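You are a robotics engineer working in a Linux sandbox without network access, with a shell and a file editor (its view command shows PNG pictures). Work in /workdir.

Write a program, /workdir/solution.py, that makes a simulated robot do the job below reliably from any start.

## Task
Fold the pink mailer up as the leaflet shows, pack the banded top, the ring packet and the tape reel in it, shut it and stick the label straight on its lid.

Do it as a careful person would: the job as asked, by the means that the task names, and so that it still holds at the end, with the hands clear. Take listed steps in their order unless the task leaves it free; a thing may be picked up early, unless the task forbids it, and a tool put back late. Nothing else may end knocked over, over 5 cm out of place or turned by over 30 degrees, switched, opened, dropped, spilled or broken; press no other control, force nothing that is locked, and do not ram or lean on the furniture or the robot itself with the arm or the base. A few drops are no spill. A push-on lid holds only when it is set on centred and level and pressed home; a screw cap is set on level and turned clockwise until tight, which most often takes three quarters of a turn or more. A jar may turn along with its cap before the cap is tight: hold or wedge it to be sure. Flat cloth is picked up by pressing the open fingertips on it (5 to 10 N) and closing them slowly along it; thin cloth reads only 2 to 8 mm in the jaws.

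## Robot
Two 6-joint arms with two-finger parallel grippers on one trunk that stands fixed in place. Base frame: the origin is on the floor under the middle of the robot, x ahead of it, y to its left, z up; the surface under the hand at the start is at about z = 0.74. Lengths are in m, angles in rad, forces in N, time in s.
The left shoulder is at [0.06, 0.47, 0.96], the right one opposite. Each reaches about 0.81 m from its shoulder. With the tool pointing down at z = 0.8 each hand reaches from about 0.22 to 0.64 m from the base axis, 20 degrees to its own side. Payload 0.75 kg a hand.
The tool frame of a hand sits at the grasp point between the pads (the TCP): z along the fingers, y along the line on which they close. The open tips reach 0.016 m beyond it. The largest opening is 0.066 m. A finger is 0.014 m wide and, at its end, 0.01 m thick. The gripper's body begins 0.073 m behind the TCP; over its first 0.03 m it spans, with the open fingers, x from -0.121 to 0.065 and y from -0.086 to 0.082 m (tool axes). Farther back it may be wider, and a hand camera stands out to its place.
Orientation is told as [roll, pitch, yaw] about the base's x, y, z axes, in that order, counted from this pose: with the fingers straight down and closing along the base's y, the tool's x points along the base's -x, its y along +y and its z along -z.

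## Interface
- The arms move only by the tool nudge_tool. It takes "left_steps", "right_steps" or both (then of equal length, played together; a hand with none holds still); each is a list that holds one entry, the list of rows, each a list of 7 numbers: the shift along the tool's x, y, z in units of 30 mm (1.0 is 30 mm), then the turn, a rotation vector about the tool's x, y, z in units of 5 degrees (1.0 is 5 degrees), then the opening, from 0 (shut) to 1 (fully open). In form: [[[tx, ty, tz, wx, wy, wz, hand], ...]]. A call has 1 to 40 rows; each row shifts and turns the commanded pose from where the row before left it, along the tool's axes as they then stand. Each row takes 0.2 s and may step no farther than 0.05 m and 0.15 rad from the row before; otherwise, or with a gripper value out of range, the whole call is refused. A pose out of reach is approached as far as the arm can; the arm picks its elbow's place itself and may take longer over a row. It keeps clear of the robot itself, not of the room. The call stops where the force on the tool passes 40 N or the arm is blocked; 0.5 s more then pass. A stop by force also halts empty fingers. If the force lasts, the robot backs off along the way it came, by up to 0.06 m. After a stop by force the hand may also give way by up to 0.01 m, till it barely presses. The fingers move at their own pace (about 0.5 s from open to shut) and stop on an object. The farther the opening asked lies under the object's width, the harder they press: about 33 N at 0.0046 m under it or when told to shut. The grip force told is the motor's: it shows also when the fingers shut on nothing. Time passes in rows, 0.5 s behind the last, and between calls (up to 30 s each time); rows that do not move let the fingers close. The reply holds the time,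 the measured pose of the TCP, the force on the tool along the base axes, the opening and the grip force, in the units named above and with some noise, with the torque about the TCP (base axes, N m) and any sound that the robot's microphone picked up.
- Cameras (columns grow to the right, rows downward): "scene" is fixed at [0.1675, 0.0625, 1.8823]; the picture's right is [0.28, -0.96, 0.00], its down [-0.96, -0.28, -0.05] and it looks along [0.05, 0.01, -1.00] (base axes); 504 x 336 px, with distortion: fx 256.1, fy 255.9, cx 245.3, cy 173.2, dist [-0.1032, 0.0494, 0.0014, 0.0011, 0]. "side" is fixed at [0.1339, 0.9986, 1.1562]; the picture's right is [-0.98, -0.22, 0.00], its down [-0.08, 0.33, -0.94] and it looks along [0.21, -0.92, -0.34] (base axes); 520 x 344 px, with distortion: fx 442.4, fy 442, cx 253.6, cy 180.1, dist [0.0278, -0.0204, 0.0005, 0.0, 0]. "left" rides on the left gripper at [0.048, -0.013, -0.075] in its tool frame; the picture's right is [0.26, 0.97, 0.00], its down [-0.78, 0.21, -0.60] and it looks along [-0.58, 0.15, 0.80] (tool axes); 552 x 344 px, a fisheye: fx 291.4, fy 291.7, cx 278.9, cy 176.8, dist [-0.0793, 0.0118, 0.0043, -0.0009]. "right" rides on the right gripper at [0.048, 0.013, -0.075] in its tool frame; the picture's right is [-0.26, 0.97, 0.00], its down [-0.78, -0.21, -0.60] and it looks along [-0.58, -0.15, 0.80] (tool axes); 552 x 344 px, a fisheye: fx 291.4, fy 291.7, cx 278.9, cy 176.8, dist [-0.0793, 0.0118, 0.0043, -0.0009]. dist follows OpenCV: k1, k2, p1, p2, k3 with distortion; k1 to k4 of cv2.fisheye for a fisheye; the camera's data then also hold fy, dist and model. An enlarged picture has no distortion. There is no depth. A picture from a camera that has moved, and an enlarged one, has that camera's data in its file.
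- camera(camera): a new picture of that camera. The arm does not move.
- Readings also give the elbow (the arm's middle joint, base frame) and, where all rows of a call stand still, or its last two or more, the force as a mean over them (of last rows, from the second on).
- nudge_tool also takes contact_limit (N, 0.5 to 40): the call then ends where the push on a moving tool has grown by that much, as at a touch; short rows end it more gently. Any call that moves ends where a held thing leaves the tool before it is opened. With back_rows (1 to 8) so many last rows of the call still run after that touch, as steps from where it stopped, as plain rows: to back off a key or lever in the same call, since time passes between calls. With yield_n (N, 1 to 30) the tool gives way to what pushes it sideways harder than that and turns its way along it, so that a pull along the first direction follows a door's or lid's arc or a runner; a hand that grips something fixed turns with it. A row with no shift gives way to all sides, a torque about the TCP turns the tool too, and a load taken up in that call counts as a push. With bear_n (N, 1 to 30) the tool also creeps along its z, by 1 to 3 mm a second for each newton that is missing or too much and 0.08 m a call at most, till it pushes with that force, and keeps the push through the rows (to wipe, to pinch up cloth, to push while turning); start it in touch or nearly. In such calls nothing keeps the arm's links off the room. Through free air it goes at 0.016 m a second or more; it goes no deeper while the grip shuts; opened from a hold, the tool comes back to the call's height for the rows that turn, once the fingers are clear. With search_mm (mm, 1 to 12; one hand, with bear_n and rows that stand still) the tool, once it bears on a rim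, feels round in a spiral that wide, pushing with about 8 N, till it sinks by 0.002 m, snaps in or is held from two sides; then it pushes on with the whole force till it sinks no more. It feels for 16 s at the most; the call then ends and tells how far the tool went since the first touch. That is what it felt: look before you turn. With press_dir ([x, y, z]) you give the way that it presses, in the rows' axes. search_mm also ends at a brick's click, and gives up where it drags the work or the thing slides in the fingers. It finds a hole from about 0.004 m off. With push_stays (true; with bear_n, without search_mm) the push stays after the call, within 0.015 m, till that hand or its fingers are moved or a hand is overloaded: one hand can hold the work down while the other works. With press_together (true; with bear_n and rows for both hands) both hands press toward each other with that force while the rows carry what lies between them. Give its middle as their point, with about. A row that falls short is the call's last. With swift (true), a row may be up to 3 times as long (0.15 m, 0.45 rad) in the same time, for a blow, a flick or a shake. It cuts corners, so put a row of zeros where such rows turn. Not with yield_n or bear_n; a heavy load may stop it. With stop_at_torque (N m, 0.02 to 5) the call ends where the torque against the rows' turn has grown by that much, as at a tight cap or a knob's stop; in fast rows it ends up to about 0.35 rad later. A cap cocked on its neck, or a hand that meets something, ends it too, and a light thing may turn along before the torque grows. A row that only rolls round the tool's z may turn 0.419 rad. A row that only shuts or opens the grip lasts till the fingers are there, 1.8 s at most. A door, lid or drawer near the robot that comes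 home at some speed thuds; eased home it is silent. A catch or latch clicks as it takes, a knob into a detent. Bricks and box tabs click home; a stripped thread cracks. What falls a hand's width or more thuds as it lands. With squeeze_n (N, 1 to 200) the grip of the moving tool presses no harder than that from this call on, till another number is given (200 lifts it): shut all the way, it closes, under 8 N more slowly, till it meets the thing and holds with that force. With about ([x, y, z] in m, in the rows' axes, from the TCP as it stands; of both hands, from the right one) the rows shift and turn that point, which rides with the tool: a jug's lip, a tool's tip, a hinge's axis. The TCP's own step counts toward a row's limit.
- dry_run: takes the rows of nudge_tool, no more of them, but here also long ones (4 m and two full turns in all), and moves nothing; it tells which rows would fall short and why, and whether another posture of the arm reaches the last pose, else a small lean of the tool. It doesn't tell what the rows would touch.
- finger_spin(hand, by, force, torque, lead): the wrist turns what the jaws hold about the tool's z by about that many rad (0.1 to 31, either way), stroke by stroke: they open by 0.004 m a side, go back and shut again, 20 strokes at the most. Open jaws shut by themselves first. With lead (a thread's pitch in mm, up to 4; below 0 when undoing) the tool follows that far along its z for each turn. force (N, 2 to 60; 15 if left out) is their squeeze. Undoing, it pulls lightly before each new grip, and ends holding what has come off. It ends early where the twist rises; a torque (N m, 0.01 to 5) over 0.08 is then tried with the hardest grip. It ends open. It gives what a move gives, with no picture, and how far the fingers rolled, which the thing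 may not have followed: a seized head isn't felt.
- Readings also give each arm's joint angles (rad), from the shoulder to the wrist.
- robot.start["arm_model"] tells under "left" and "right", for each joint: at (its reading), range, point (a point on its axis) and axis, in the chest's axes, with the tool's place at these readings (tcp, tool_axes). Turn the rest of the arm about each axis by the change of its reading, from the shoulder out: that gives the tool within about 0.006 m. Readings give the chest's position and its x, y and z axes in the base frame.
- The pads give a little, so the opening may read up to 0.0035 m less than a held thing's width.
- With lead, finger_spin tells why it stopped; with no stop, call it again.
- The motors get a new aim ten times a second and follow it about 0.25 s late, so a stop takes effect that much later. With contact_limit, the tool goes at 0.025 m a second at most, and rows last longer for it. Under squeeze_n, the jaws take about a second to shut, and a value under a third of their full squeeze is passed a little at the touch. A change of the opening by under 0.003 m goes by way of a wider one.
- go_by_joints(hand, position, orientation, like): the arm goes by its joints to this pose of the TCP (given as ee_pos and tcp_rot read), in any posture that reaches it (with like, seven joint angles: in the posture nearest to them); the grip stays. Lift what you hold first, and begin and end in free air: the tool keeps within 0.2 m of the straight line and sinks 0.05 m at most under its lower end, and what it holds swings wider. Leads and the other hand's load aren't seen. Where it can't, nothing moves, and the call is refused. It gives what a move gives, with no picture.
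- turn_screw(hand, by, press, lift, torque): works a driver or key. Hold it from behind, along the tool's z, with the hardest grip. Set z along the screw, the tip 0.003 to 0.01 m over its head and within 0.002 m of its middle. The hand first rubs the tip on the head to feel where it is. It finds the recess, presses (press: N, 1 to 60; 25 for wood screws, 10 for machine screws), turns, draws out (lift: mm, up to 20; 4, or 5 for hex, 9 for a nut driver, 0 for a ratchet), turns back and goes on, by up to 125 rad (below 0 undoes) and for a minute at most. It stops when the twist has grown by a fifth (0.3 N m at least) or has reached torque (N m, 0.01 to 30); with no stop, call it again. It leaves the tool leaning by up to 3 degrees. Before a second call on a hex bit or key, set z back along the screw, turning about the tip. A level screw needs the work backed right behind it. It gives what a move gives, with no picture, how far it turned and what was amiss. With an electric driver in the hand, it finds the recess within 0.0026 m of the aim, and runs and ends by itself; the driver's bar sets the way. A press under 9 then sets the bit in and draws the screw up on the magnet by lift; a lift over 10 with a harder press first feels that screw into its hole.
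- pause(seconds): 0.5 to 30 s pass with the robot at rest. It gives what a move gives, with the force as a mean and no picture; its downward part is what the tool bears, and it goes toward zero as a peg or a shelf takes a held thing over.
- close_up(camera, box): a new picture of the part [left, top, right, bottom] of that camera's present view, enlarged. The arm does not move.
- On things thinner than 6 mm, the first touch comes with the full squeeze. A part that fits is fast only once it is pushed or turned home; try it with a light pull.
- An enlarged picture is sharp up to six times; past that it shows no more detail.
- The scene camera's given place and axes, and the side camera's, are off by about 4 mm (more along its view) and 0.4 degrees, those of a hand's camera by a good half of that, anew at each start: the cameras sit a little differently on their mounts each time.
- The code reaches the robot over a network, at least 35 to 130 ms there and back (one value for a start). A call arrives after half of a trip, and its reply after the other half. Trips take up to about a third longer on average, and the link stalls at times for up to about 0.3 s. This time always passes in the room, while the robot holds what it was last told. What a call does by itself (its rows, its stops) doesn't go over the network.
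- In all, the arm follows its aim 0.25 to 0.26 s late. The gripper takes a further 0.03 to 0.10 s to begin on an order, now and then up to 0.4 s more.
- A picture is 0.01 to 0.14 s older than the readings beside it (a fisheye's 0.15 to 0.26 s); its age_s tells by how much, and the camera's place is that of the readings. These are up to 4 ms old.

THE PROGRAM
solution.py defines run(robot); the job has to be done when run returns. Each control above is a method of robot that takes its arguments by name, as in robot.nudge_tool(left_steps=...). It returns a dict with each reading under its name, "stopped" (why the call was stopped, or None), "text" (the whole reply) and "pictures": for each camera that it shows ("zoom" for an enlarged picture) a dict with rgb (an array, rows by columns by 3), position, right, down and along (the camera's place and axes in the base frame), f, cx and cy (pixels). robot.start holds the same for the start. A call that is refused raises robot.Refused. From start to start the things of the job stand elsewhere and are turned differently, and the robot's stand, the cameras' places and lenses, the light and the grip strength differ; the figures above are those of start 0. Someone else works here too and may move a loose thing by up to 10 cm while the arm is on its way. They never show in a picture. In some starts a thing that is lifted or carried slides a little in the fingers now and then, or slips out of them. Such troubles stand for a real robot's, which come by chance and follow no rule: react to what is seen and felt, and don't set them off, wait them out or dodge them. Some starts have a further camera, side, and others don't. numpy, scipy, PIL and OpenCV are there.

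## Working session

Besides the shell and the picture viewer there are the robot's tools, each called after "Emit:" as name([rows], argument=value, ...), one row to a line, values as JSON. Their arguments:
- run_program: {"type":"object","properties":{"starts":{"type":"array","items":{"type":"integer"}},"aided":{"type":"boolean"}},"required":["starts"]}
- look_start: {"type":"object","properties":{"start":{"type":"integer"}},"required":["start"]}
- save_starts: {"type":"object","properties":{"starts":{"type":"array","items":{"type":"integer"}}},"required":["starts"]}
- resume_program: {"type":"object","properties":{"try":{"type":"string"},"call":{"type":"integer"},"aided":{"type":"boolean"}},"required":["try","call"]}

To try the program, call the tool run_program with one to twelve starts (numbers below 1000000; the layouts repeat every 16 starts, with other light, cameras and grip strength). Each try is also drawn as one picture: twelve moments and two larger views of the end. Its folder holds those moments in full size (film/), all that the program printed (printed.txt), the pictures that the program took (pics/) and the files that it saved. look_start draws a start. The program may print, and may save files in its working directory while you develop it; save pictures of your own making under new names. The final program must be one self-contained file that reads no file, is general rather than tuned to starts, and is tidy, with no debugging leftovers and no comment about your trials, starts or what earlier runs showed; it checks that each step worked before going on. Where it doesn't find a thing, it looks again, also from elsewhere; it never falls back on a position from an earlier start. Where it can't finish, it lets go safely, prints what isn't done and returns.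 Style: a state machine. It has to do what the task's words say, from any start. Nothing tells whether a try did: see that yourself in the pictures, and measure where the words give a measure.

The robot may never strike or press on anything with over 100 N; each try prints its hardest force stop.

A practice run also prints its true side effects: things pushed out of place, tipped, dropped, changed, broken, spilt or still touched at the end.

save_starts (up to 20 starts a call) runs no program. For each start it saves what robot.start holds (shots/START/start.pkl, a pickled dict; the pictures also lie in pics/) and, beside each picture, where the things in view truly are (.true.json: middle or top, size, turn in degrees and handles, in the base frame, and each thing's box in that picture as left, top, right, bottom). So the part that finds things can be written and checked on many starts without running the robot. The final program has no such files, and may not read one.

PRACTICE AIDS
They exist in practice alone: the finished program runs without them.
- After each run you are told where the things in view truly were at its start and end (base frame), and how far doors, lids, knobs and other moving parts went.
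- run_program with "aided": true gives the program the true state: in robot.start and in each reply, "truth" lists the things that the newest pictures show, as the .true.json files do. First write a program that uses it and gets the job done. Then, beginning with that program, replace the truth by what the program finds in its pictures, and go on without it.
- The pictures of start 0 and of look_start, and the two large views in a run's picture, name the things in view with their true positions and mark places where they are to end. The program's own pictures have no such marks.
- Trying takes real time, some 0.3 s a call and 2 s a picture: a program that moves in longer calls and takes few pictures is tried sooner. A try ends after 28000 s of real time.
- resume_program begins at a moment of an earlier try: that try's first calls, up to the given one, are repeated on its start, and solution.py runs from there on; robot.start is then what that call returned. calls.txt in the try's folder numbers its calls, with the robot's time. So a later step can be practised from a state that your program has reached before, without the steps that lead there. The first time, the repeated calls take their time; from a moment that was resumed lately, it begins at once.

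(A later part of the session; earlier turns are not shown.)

View /workdir/v/a.png

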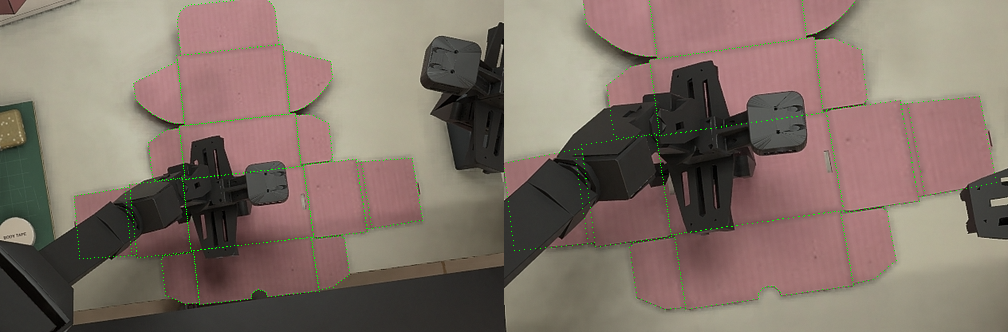

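```bash
cd /workdir; ls; wc -l src/*.py dev.py clear.py solution.py; cat src/a_base.py
```

```text
__pycache__
an1.py
an2.py
an3.py
an4.py
an5.py
an6.py
an7.py
an8.py
cal.pkl
clear.py
dev.py
kin.py
lay.py
mont.py
pics
pr.sh
rect0.py
runs
sh.py
shots
solution.py
src
start0
t1.py
v
vis.py
  385 src/a_base.py
  227 src/b_move.py
  188 src/c_job.py
   86 dev.py
   42 clear.py
   26 solution.py
  954 total
import cv2
import numpy as np
from scipy.ndimage import map_coordinates
from scipy.optimize import least_squares
from scipy.spatial.transform import Rotation

MM = 0.001
TABLE = 0.74
HANDS = ("left", "right")
SIGN = {"left": -1, "right": 1}
EX, EY, EZ = np.eye(3)
DOWN = np.diag([-1.0, 1.0, -1.0])


class Trouble(Exception):
    """A step that could not be done."""


def vec(*x):
    return np.array(x, float)


def unit(v):
    v = np.asarray(v, float)
    return v / (np.linalg.norm(v, axis=-1, keepdims=True) + 1e-12)


def turn(v):
    return Rotation.from_rotvec(v).as_matrix()


def turn_of(R):
    return Rotation.from_matrix(R).as_rotvec()


def rot_y(a):
    c, s = np.cos(a), np.sin(a)
    return np.array([[c, 0, s], [0, 1, 0], [-s, 0, c]])


def rot_z(a):
    c, s = np.cos(a), np.sin(a)
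    return np.array([[c, -s, 0], [s, c, 0], [0, 0, 1]])


def wrap(a, period=2 * np.pi):
    return (a + period / 2) % period - period / 2


def sind(a):
    return np.sin(np.radians(a))


def cosd(a):
    return np.cos(np.radians(a))


# ---------------------------------------------------------------- arms

class Arm:
    """Kinematics of one arm, with its joints' offsets, sag and friction. Poses are those of the fingertips."""

    UPPER = vec(0.05955, 0, 0.3)
    FOREARM, TO_TCP, TO_TIP = 0.3, 0.1997, 0.2157
    LOW = vec(-3.05, -1.81, 0.04, -3.05, -1.83, -3.05)
    HIGH = vec(3.05, 1.22, 3.10, 3.05, 2.19, 3.05)
    STIFFNESS = vec(80, 265, 340, 30, 90, 30)
    PLAY = vec(2.5, 0, 0, 3, 3.5, 3.3) * 1e-3

    def __init__(self, hand, start):
        self.hand, self.side = hand, SIGN[hand]
        self.shoulder = np.array(start["chest position"]) + vec(0.06, -0.47 * self.side, 0)
        self.mirror = vec(self.side, 1, 1, self.side, 1, self.side)
        self.offset = np.zeros(6)
        self.mount = np.zeros(6)
        self.lag = np.array([[0, 3.7, 3.3, 12, 7, 0], [0, 0.7, -0.2, 12, 7, 0]]) * 1e-3
        self.lag_samples = np.ones((2, 6))
        self.bias = np.zeros(6)
        self.lean = np.zeros(6)
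        self.travel = np.zeros(6)
        self.force = np.zeros(3)
        self.grip = 1.0
        self.read(start)
        self.aim = self.q.copy()
        self.command = self.q.copy()

    def read(self, reply):
        self.reading = np.delete(reply[self.hand + "_joint angles"], 2)
        self.width = reply[self.hand + "_width"]
        self.load = np.array(reply[self.hand + "_force"])

    @property
    def q(self):
        return self.reading + self.offset

    def chain(self, q, length=TO_TIP):
        q = q * self.mirror
        R0 = rot_z(q[0])
        R1 = R0 @ rot_y(q[1])
        elbow = self.shoulder + R1 @ self.UPPER
        R2 = R1 @ rot_y(q[2])
        wrist = elbow + R2[:, 2] * self.FOREARM
        R3 = R2 @ rot_z(q[3])
        R = R3 @ rot_y(q[4]) @ rot_z(q[5])
        points = np.array([self.shoulder, self.shoulder, elbow, wrist, wrist, wrist])
        axes = np.array([EZ, R0[:, 1], R0[:, 1], R2[:, 2], R3[:, 1], R[:, 2]]) * self.mirror[:, None]
        return wrist + R[:, 2] * length, R, points, axes

    def pose(self, q=None):
        return self.chain(self.q if q is None else q)[:2]

    def solve(self, p, R, near):
        """Joint angles for a pose, in the posture nearest to `near`; None if there are none."""
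        w = p - R[:, 2] * self.TO_TIP - self.shoulder
        upper, d = np.linalg.norm(self.UPPER), np.linalg.norm(w)
        if not 0.1 < d < upper + self.FOREARM - 1e-4:
            return None
        crook = np.arctan2(self.UPPER[0], self.UPPER[2])
        bend = np.arccos((d * d - upper ** 2 - self.FOREARM ** 2) / (2 * upper * self.FOREARM))
        lift = np.arctan2(self.FOREARM * np.sin(bend), upper + self.FOREARM * np.cos(bend))
        q0, q1, q2 = np.arctan2(w[1], w[0]), np.arctan2(np.hypot(w[0], w[1]), w[2]) - lift - crook, bend + crook
        W = (rot_z(q0) @ rot_y(q1 + q2)).T @ R
        q3, q4, q5 = np.arctan2(W[1, 2], W[0, 2]), np.arccos(np.clip(W[2, 2], -1, 1)), np.arctan2(W[2, 1], -W[2, 0])
        both = [vec(q0, q1, q2, q3, q4, q5) * self.mirror,
                vec(q0, q1, q2, wrap(q3 + np.pi), -q4, wrap(q5 + np.pi)) * self.mirror]
        q = min(both, key=lambda x: np.abs(x - near).sum())
        return q if (q > self.LOW).all() and (q < self.HIGH).all() else None

    def weight(self, q):
        """The torques that gravity puts on the joints."""
        p, R, points, axes = self.chain(q)
        masses = ((0.8, (points[1] + points[2]) / 2, 1), (0.7, (points[2] + 2 * points[3]) / 3, 2),
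                  (0.3, points[3], 3), (0.9, p - 0.126 * R[:, 2] - 0.01 * R[:, 0], 5))
        torque = np.zeros(6)
        for mass, centre, last in masses:
            torque[:last + 1] += (np.cross(centre - points, -9.81 * mass * EZ) * axes).sum(1)[:last + 1]
        return torque

    def trail(self, q, lean):
        """How far the joints rest from their command, having last moved in the directions `lean`."""
        return self.weight(q) * (self.lag[0] * (1 - lean) + self.lag[1] * (1 + lean)) / 2 - self.PLAY * lean

    def learn(self):
        """Refine the shoulder's and the elbow's friction from a move that has just ended in free air."""
        for j in (1, 2):
            if abs(self.travel[j]) > 0.015:
                k = int(self.travel[j] > 0)
                self.lag_samples[k, j] += 1
                seen = (self.reading[j] - self.command[j]) / self.weight(self.q)[j]
                self.lag[k, j] += (seen - self.lag[k, j]) / min(self.lag_samples[k, j], 8)

    def halted(self):
        """After a stop, the commanded pose is the measured one."""
        self.command, self.aim, self.force, self.lean = self.reading, self.q, np.zeros(3), np.zeros(6)

    def row_to(self, q, grip, force):
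        """The row that brings the joints to q and pushes with `force`, with sag and friction allowed for."""
        step = q - self.aim
        self.lean = np.clip(self.lean + step / 0.002, -1, 1)
        self.travel = np.where(self.travel * step < 0, 0, self.travel) + step
        p, _, points, axes = self.chain(q)
        push = (np.cross(p - points, force) * axes).sum(1) / self.STIFFNESS
        command = q - self.offset - self.trail(q, self.lean) - self.bias + push
        p0, R0 = self.chain(self.command, self.TO_TCP)[:2]
        p1, R1 = self.chain(command, self.TO_TCP)[:2]
        self.aim, self.command, self.grip, self.force = q, command, grip, force
        return [*(R0.T @ (p1 - p0) / 0.03), *(np.degrees(turn_of(R0.T @ R1)) / 5), float(grip)]


# ---------------------------------------------------------------- pictures

class View:
    """A picture with the place of its camera."""

    def __init__(self, picture):
        self.data = {k: v for k, v in picture.items() if k != "rgb"}
        self.rgb = picture["rgb"]
        u, _, vt = np.linalg.svd(np.array([picture["right"], picture["down"], picture["along"]]).T)
        self.R, self.t = u @ vt, np.array(picture["position"])
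        self.told = self.R, self.t
        smooth = cv2.GaussianBlur(self.rgb.astype(np.float32), (0, 0), 0.7)
        self.light = smooth.mean(2)
        self.pink = (smooth[..., 0] - smooth[..., 1]) / (self.light + 20)
        self.evidence = np.where(self.pink > 0.2, 1, np.where(self.light > 75, -1, 0)).astype(np.int8)

    def project(self, P, R=None, t=None):
        X = (np.asarray(P) - (self.t if t is None else t)) @ (self.R if R is None else R)
        d, k = self.data, self.data.get("dist")
        if d.get("model") == "fisheye":
            r = np.hypot(X[..., 0], X[..., 1]) + 1e-12
            a = np.minimum(np.arctan2(r, X[..., 2]), 1.4)
            s = a * (1 + k[0] * a ** 2 + k[1] * a ** 4 + k[2] * a ** 6 + k[3] * a ** 8) / r
            x, y = X[..., 0] * s, X[..., 1] * s
        else:
            z = np.maximum(X[..., 2], 1e-3)
            x, y = X[..., 0] / z, X[..., 1] / z
            if d.get("model") == "radial":
                r2 = x * x + y * y
                s = 1 + k[0] * r2 + k[1] * r2 ** 2 + k[4] * r2 ** 3
                x, y = (x * s + 2 * k[2] * x * y + k[3] * (r2 + 2 * x * x),
                        y * s + k[2] * (r2 + 2 * y * y) + 2 * k[3] * x * y)
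        return np.stack([d["f"] * x + d["cx"], d.get("fy", d["f"]) * y + d["cy"]], -1)

    def inside(self, q, margin=2):
        h, w = self.light.shape
        return (q[..., 0] > margin) & (q[..., 0] < w - 1 - margin) & (q[..., 1] > margin) & (q[..., 1] < h - 1 - margin)

    @staticmethod
    def sample(image, q):
        return map_coordinates(image, [q[..., 1], q[..., 0]], order=1, mode="nearest")

    def pink_edges(self, q, normal, reach):
        """For each pixel q: how far along its normal the pink ends, and whether it does."""
        s, k = np.arange(-reach - 2.5, reach + 2.51, 0.5), 5
        xy = q[:, None] + normal[:, None] * s[None, :, None]
        pink, light = self.sample(self.pink, xy), self.sample(self.light, xy)
        drop = (pink[:, :-2 * k] - pink[:, 2 * k:]) * (light[:, 2 * k:] > 70) * (light[:, :-2 * k] > 60)
        first, rows = np.argmax(drop - 0.0005 * np.abs(s[k:-k]), 1), np.arange(len(q))
        step = (pink * (light + 20))[rows[:, None], first[:, None] + np.arange(2 * k + 1)]
        share = np.clip((step - step[:, -1:]) / (step[:, :1] - step[:, -1:] + 1e-6), 0, 1).sum(1)
        return s[first] + 0.5 * (share - 0.5), self.inside(xy).all(1) & (drop[rows, first] > 0.1)

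    def match_outline(self, P, N, reach):
        """Which points P of a flat outline with normals N show as an edge, with the edge's pixels and normals."""
        q = self.project(P)
        along = self.project(P + np.cross(N, EZ) * MM) - q
        normal = unit(np.stack([along[:, 1], -along[:, 0]], 1))
        normal *= np.sign((normal * (self.project(P + N * MM) - q)).sum(1))[:, None]
        shift, seen = self.pink_edges(q, normal, reach)
        seen &= (P - self.t) @ self.R[:, 2] > 0.03
        return seen, (q + normal * shift[:, None])[seen], normal[seen]


# ---------------------------------------------------------------- the flat blank
# The mailer's frame: u to its right, v to its back, w up, in mm from the middle of the floor's underside.

CARD = 2.7
BLANK_HALF = [
    [(0, -110.6), (5.6, -112.2), (9.5, -115.8), (11, -121.3), (80, -121.3)],
    [(81, -119.4), (99.2, -118.1), (124, -103.8), (124, -55.8), (120, -51.5)],
    [(125, -50.4), (156.3, -50.4)], [(157, -46.3), (232.8, -43), (232.8, -11)],
    [(232.8, 11), (232.8, 43), (157, 46.3)], [(156.3, 50.4), (125, 50.4)],
    [(120, 52), (124, 56.5), (124, 104), (99.4, 118.5), (82, 119.6)],
    [(76, 125), (82, 125.7), (93, 129.3), (103.4, 134.7), (113.8, 142), (125, 152.4), (135.2, 164.2), (135.2, 187),
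     (73, 210)],
    [(67, 219), (67, 262), (65.3, 269.8), (60.5, 277), (53.5, 281.6), (45.5, 283.3), (0, 283.3)]]


def blank_outline(step=4):
    P, N = [], []
    for line in BLANK_HALF:
        for a, b in zip(np.array(line), np.array(line[1:])):
            n, d = max(1, int(np.linalg.norm(b - a) / step)), unit(b - a)
            for t in (np.arange(n) + 0.5) / n:
                u, v = a + (b - a) * t
                P += [(u, v, CARD), (-u, v, CARD)]
                N += [(d[1], -d[0], 0), (-d[1], -d[0], 0)]
    return np.array(P), np.array(N)


class Place:
    """Where the mailer stands: the middle of its floor, and its turn from square to the robot."""

    def __init__(self, x, y, yaw):
        self.x = vec(x, y, yaw)
        self.origin, self.R = vec(x, y, TABLE), rot_z(yaw - np.pi / 2)

    def at(self, P):
        return np.asarray(P, float) * MM @ self.R.T + self.origin

    def local(self, P):
        return (np.asarray(P) - self.origin) @ self.R / MM


# ---------------------------------------------------------------- the mailer as hinged panels

def panel_table():
    """name: (parent, a point of the crease, the way out from it, outline), all as they lie in the flat blank."""
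    def both(half):
        return half + [(-u, v) for u, v in half[::-1] if u]

    ear = [(80, 51.7), (120, 51.7), (124, 56), (124, 104), (99.3, 118.3), (80, 119.6)]
    table = {
        "floor": (None, None, None, both([(83.2, -49), (83.2, 49)])),
        "front": ("floor", (0, -49), (0, -1), both(BLANK_HALF[0] + [(80, -49)])),
        "back": ("floor", (0, 49), (0, 1), both([(80, 49), (80, 122.2)])),
        "lid": ("back", (0, 122.2), (0, 1), both([(72.5, 122.2), (72.5, 217.3)])),
        "tuck": ("lid", (0, 217.3), (0, 1), both([(67, 217.3)] + BLANK_HALF[-1][1:-1]))}
    for side, s in SIGN.items():
        for name, parent, u, outline in (
                ("front ear", "front", 80, [(u, -v) for u, v in ear[::-1]]),
                ("back ear", "back", 80, ear),
                ("wing", "lid", 72.5, [(72.5, 125)] + BLANK_HALF[-2][1:-1] + [(72.5, 210.2)]),
                ("outer", "floor", 83.2, [(83.2, -50.4), (156.2, -50.4), (156.2, 50.4), (83.2, 50.4)]),
                ("top", side + " outer", 156.2, [(156.2, -46.3), (163, -46.3), (163, 46.3), (156.2, 46.3)]),
                ("inner", side + " top", 163, [(163, -46.3), (232.8, -43), (232.8, 43), (163, 46.3)])):
            table[side + " " + name] = (parent, (s * u, 0), (s, 0), [(s * u, v) for u, v in outline[::s]])
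    return table


PANELS = panel_table()


def panel_frames(folds):
    """For each panel, the turn and shift that take it from the flat blank to where these folds (degrees) put it."""
    frames = {"floor": (np.eye(3), np.zeros(3))}
    for name, (parent, crease, out, _) in PANELS.items():
        if parent:
            R0, t0 = frames[parent]
            R, c = turn(vec(out[1], -out[0], 0) * np.radians(folds.get(name, 0))), vec(*crease, CARD / 2)
            frames[name] = R0 @ R, R0 @ (c - R @ c) + t0
    return frames


def panel_rims(step=5):
    """Points round each panel's outline, the directions along it, and the panels they belong to."""
    points, along, owner = [], [], []
    for i, (_, _, _, outline) in enumerate(PANELS.values()):
        corners = np.array(outline, float)
        for a, b in zip(corners, np.roll(corners, -1, 0)):
            n = int(np.ceil(np.linalg.norm(b - a) / step))
            points += [a + (b - a) * t for t in np.arange(n) / n]
            along += [(b - a) / n] * n
            owner += [i] * n
    return np.array(points), np.array(along), np.array(owner)


RIM, RIM_STEP, RIM_OWNER = panel_rims()


def rim_points(place, folds, eye, shift=0.0):
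    """The rims of the faces that the mailer turns toward an eye, in the base frame."""
    frames = panel_frames(folds)
    R, t = (np.array([frames[name][k] for name in PANELS]) for k in (0, 1))
    upper = ((place.local(eye) - t) * R[:, :, 2]).sum(1) > CARD / 2
    flat = np.c_[RIM + shift * RIM_STEP, CARD * upper[RIM_OWNER]]
    return place.at(np.einsum("nij,nj->ni", R[RIM_OWNER], flat) + t[RIM_OWNER])


def silhouette(view, place, folds):
    q = np.round(np.clip(view.project(rim_points(place, folds, view.t)), -2000, 2000) * 16).astype(np.int32)
    mask = np.zeros(view.light.shape, np.uint8)
    for i in range(len(PANELS)):
        cv2.fillPoly(mask, [q[RIM_OWNER == i]], 1, shift=4)
    return mask


def likeness(views, place, folds):
    """How much pink the mailer's silhouette covers, less the bright background that it covers."""
    return sum(float(view.evidence[silhouette(view, place, folds) > 0].sum()) for view in views)


def scan_fold(views, place, folds, name, angles):
    return max(angles, key=lambda a: likeness(views, place, {**folds, name: a}))


def fit_mailer(views, place, folds, loose=(), reaches=(8, 4, 3), slack=0.01):
    """Fit the place and the folds named in `loose` to the pink edges in some views.
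    Gives both, how uncertain each loose fold is, and the number of edge points that agree."""
    def model(x):
        return Place(*x[:3]), {**folds, **dict(zip(loose, x[3:]))}

    x = guess = np.r_[place.x, [folds.get(name, 0) for name in loose]]
    prior = np.r_[slack, slack, 8 * slack, [20] * len(loose)]
    for reach in reaches:
        matches = []
        for view in views:
            mask, P = silhouette(view, *model(x)), rim_points(*model(x), view.t, 0.5)
            q = view.project(P)
            along = view.project(rim_points(*model(x), view.t, 0.7)) - q
            normal = unit(np.c_[along[:, 1], -along[:, 0]])
            ahead, behind = (view.sample(mask.astype(np.float32), q + s * 3 * normal) for s in (1, -1))
            normal *= np.sign(behind - ahead)[:, None]
            shift, seen = view.pink_edges(q, normal, reach)
            seen &= (np.abs(behind - ahead) > 0.9) & ((P - view.t) @ view.R[:, 2] > 0.03)
            matches.append((view, seen, (q + normal * shift[:, None])[seen], normal[seen]))

        def misfit(y):
            return np.concatenate([((view.project(rim_points(*model(y), view.t, 0.5)[seen]) - edge) * normal).sum(1)
                                   for view, seen, edge, normal in matches] + [(y - guess) / prior * 0.5])

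        fit = least_squares(misfit, x, loss="cauchy", f_scale=max(reach / 5, 0.7), x_scale=prior, max_nfev=12)
        x = fit.x
    doubt = np.sqrt(np.diag(np.linalg.inv(fit.jac.T @ fit.jac + np.diag(0.01 / prior ** 2))))
    return *model(x), dict(zip(loose, doubt[3:])), int((np.abs(fit.fun[:-len(x)]) < 1.2).sum())
```

```bash
cd /workdir; cat src/b_move.py
```

```text
# ---------------------------------------------------------------- moving and looking

def tool(azimuth, tilt, spin=0):
    """Tool axes in the mailer's frame, for a right hand. The hand leans by `tilt` degrees toward `azimuth`
    (0 is right, -90 the front); with no spin the fingers close level and the camera is underneath."""
    return rot_z(np.radians(azimuth)) @ rot_y(np.radians(tilt)) @ np.diag([1.0, -1, -1]) @ rot_z(np.radians(spin))


def support(R, direction):
    """How far (mm) the end of the shut fingertips reaches from its middle in a direction."""
    return 7 * abs(direction @ R[:, 0]) + 10 * abs(direction @ R[:, 1])


class Way:
    """A waypoint of the fingertips in the base frame. What is left out stays as it was."""

    def __init__(self, p=None, R=None, grip=None, force=None, speed=0.08, rows=1):
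        self.p, self.R, self.grip, self.force, self.speed, self.rows = p, R, grip, force, speed, rows


class Body:
    """Both arms and the cameras."""

    def __init__(self, robot):
        self.robot = robot
        self.arms = {h: Arm(h, robot.start) for h in HANDS}
        self.scene = View(robot.start["pictures"]["scene"])
        self.scene_error = np.zeros(6)
        self.reply = robot.start
        self.heard = ""

    def call(self, name, **arguments):
        reply = getattr(self.robot, name)(**arguments)
        if "left_joint angles" in reply:
            self.reply = reply
            for arm in self.arms.values():
                arm.read(reply)
        return reply

    def jump(self, hand, p, R, like=None):
        """Go through free air by the joints. This also ties the commanded pose to a known one."""
        arm = self.arms[hand]
        q = arm.solve(p, R, vec(1, 0.5, 1.5, 0, 1, 0) if like is None else like)
        if q is None:
            raise Trouble("the %s hand cannot reach a pose it needs" % hand)
        command = q - arm.offset - arm.trail(q, 0)
        tcp, axes = arm.chain(command, arm.TO_TCP)[:2]
        self.call("go_by_joints", hand=hand, position=tcp.tolist(), like=np.insert(command, 2, 0).tolist(),
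                  orientation=Rotation.from_matrix(axes @ DOWN).as_euler("xyz").tolist())
        arm.command, arm.aim, arm.force, arm.bias, arm.travel = command, arm.q, np.zeros(3), np.zeros(6), np.zeros(6)
        arm.lean = np.clip((q - arm.q) / (arm.trail(q, 0) - arm.trail(q, 1)), -1, 1)

    def leg(self, arm, state, way):
        """A function giving (p, R, grip, force) part of the way to a waypoint, and how many rows it needs."""
        q, grip0, force0 = state
        p0, R0 = arm.pose(q)
        p1, R1 = p0 if way.p is None else way.p, R0 if way.R is None else way.R
        grip1, force1 = grip0 if way.grip is None else way.grip, force0 if way.force is None else way.force
        twist = turn_of(R0.T @ R1)
        rows = max(way.rows, np.linalg.norm(p1 - p0) / (0.2 * way.speed), np.linalg.norm(twist) / 0.09,
                   np.linalg.norm(force1 - force0) / 4)
        return (lambda t: (p0 + (p1 - p0) * t, R0 @ turn(twist * t), grip0 + (grip1 - grip0) * t,
                           force0 + (force1 - force0) * t)), int(np.ceil(rows - 1e-6))

    def plan(self, ways):
        """Joint angles, grips and forces, row by row, for lists of waypoints that the hands pass together."""
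        state = {h: (self.arms[h].aim, self.arms[h].grip, self.arms[h].force) for h in ways}
        steps = {h: [] for h in ways}
        for i in range(max(map(len, ways.values()))):
            legs = {h: self.leg(self.arms[h], state[h], w[i] if i < len(w) else Way()) for h, w in ways.items()}
            n = max(rows for _, rows in legs.values())
            for h, (part, _) in legs.items():
                for t in np.arange(1, n + 1) / n:
                    p, R, grip, force = part(t)
                    q = self.arms[h].solve(p, R, state[h][0])
                    if q is None or np.abs(q - state[h][0]).max() > 0.5:
                        raise Trouble("the %s hand cannot follow its path at waypoint %d" % (h, i))
                    state[h] = (q, grip, force)
                    steps[h].append(state[h])
        return steps

    def move(self, ways, free=False, **options):
        """Pass the waypoints. `free` says that the hands end touching nothing."""
        steps = self.plan(ways)
        for h in steps:
            self.arms[h].travel = np.zeros(6)
            if free:
                self.arms[h].bias = np.zeros(6)
        for first in range(0, max(map(len, steps.values())), 40):
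            rows = {h + "_steps": [[self.arms[h].row_to(*s) for s in steps[h][first:first + 40]]] for h in steps}
            reply = self.call("nudge_tool", **rows, **options)
            if reply["stopped"]:
                for h in steps:
                    self.arms[h].halted()
                raise Trouble("a move was stopped: %s" % reply["stopped"])
        for h in steps if free else ():
            self.arms[h].learn()

    def error(self, hand):
        """How far the fingertips are from where they were sent."""
        arm = self.arms[hand]
        return arm.pose()[0] - arm.pose(arm.aim)[0]

    def settle(self, *hands, within=1.5 * MM):
        """Work off what friction has left of the last move. Only for hands that touch nothing."""
        for _ in range(3):
            off = [h for h in hands if np.linalg.norm(self.error(h)) > within]
            if not off:
                return
            rows = {}
            for h in off:
                arm = self.arms[h]
                goal, miss = arm.aim, arm.q - arm.aim
                sliding = (miss * arm.lean < 0) & (np.abs(arm.lean) > 0.9)
                arm.bias += 0.5 * miss * sliding
                arm.aim = goal + miss * (np.abs(miss) > 0.0008)
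                rows[h + "_steps"] = [[arm.row_to(goal, arm.grip, arm.force)]]
            self.call("nudge_tool", **rows)

    def picture(self, camera, box=None):
        if box is None:
            view = View(self.call("camera", camera=camera)["pictures"][camera])
        else:
            view = View(self.call("close_up", camera=camera, box=[int(round(x)) for x in box])["pictures"]["zoom"])
        view.camera = camera
        view.reading = self.arms[camera].reading if camera in self.arms else None
        self.correct(view)
        return view

    def correct(self, view):
        """Put the camera of a view where it truly was."""
        R, t = view.told
        if view.camera in self.arms:
            arm = self.arms[view.camera]
            view.R, view.t = hand_camera(arm, view, arm.offset, arm.mount)
        elif view.camera == "scene":
            view.R, view.t = turn(self.scene_error[:3]) @ R, t + self.scene_error[3:]

    def from_above(self, points, margin=0.02):
        """An enlarged scene picture that holds these points."""
        q = self.scene.project(points)
        pad = margin * self.scene.data["f"] / np.linalg.norm(np.mean(points, 0) - self.scene.t)
        h, w = self.scene.light.shape
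        low, high = np.maximum(q.min(0) - pad, 0), np.minimum(q.max(0) + pad, [w, h])
        return self.picture("scene", [*low, *high])


def hand_camera(arm, view, offset, mount):
    p0, R0 = arm.pose(view.reading)
    p1, R1 = arm.pose(view.reading + offset)
    return R1 @ turn(mount[:3]) @ R0.T @ view.told[0], p1 + R1 @ (R0.T @ (view.told[1] - p0) + mount[3:])


def find_blank(view):
    """The place of the flat blank, by laying its shape over the pink of a picture in all turns."""
    cell = 0.004
    xs, ys = np.arange(-0.1, 0.85, cell), np.arange(-0.6, 0.6, cell)
    q = view.project(np.stack(np.meshgrid(xs, ys, [TABLE + CARD * MM], indexing="ij"), -1)[:, :, 0])
    pink = view.sample(view.pink, q)
    bright = view.inside(q) & (view.sample(view.light, q) > 75)
    level = np.median(pink[bright]) + 0.1
    score = np.where(bright, np.where(pink > level, 1.0, -1.0), 0).astype(np.float32)
    half = np.array([p for line in BLANK_HALF for p in line])
    shape = np.r_[half, half[::-1] * [-1, 1]]
    best = (-np.inf,)
    for yaw in np.radians(np.arange(-70, 71, 2)):
        pattern = np.zeros((161, 161), np.float32)
        corners = np.c_[shape, np.zeros(len(shape))] @ rot_z(yaw - np.pi / 2).T * MM / cell + 80
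        cv2.fillPoly(pattern, [np.round(corners[:, 1::-1]).astype(np.int32)], 1)
        fit = cv2.filter2D(score, -1, pattern, borderType=cv2.BORDER_CONSTANT) / pattern.sum()
        i, j = np.unravel_index(fit.argmax(), fit.shape)
        best = max(best, (fit[i, j], xs[i], ys[j], yaw))
    return fit_blank(view, Place(*best[1:])) if best[0] > 0.5 else None


def fit_blank(view, place, reaches=(10, 5, 3)):
    P, N = blank_outline()
    for reach in reaches:
        seen, edge, normal = view.match_outline(place.at(P), N @ place.R.T, reach)
        if seen.sum() < 60:
            return None
        fit = least_squares(lambda x: ((view.project(Place(*x).at(P[seen])) - edge) * normal).sum(1), place.x,
                            loss="cauchy", f_scale=reach / 8, x_scale=0.01)
        place = Place(*fit.x)
    return place


def locate_camera(view, place):
    """Move a view's camera to where the flat blank says it is; gives the weight matrix of that pose, or None."""
    P, N = blank_outline()
    P, N = place.at(P), N @ place.R.T
    for reach in (36, 24, 14, 8, 5, 4):
        seen, edge, normal = view.match_outline(P, N, reach)
        if seen.sum() < 40:
            return None

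        def misfit(x):
            q = view.project(P[seen], turn(x[:3]) @ view.R, view.t + x[3:])
            return np.r_[((q - edge) * normal).sum(1), x[:3] * 3, x[3:] * 30]

        fit = least_squares(misfit, np.zeros(6), loss="soft_l1" if reach > 10 else "cauchy", f_scale=reach / 10,
                            x_scale=0.01)
        view.R, view.t = turn(fit.x[:3]) @ view.R, view.t + fit.x[3:]
    if (np.abs(fit.fun[:-6]) < 0.5).sum() < max(90, 0.75 * seen.sum()):
        return None
    spread = np.linalg.inv(fit.jac.T @ fit.jac) * 0.36 + np.diag([0.001 ** 2] * 3 + [0.0003 ** 2] * 3)
    return np.linalg.cholesky(np.linalg.inv(spread)).T


def calibrate(body, place, views):
    """Fit the joints' offsets, the cameras' mounts and the blank's place to located hand pictures."""
    def misfit(x):
        true, out = Place(*(place.x + x[24:])), []
        spin = true.R @ place.R.T
        for view, weight in views:
            own = x[:12] if view.camera == "left" else x[12:24]
            R, t = hand_camera(body.arms[view.camera], view, own[:6], own[6:])
            out += list(weight @ np.r_[turn_of(spin @ view.R @ R.T), true.at(place.local(view.t)) - t])
        return np.r_[out, x / np.r_[np.tile([0.015, 0.006, 0.008, 0.04, 0.04, 0.04] + [0.003] * 6, 2), [0.01] * 3]]

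    fit = least_squares(misfit, np.zeros(27), loss="soft_l1", x_scale=0.01)
    for arm, own in zip(body.arms.values(), (fit.x[:12], fit.x[12:24])):
        arm.aim = arm.aim + own[:6] - arm.offset
        arm.offset, arm.mount = own[:6], own[6:]
    return Place(*(place.x + fit.x[24:])), np.sqrt(np.mean(fit.fun[:-27] ** 2))
```

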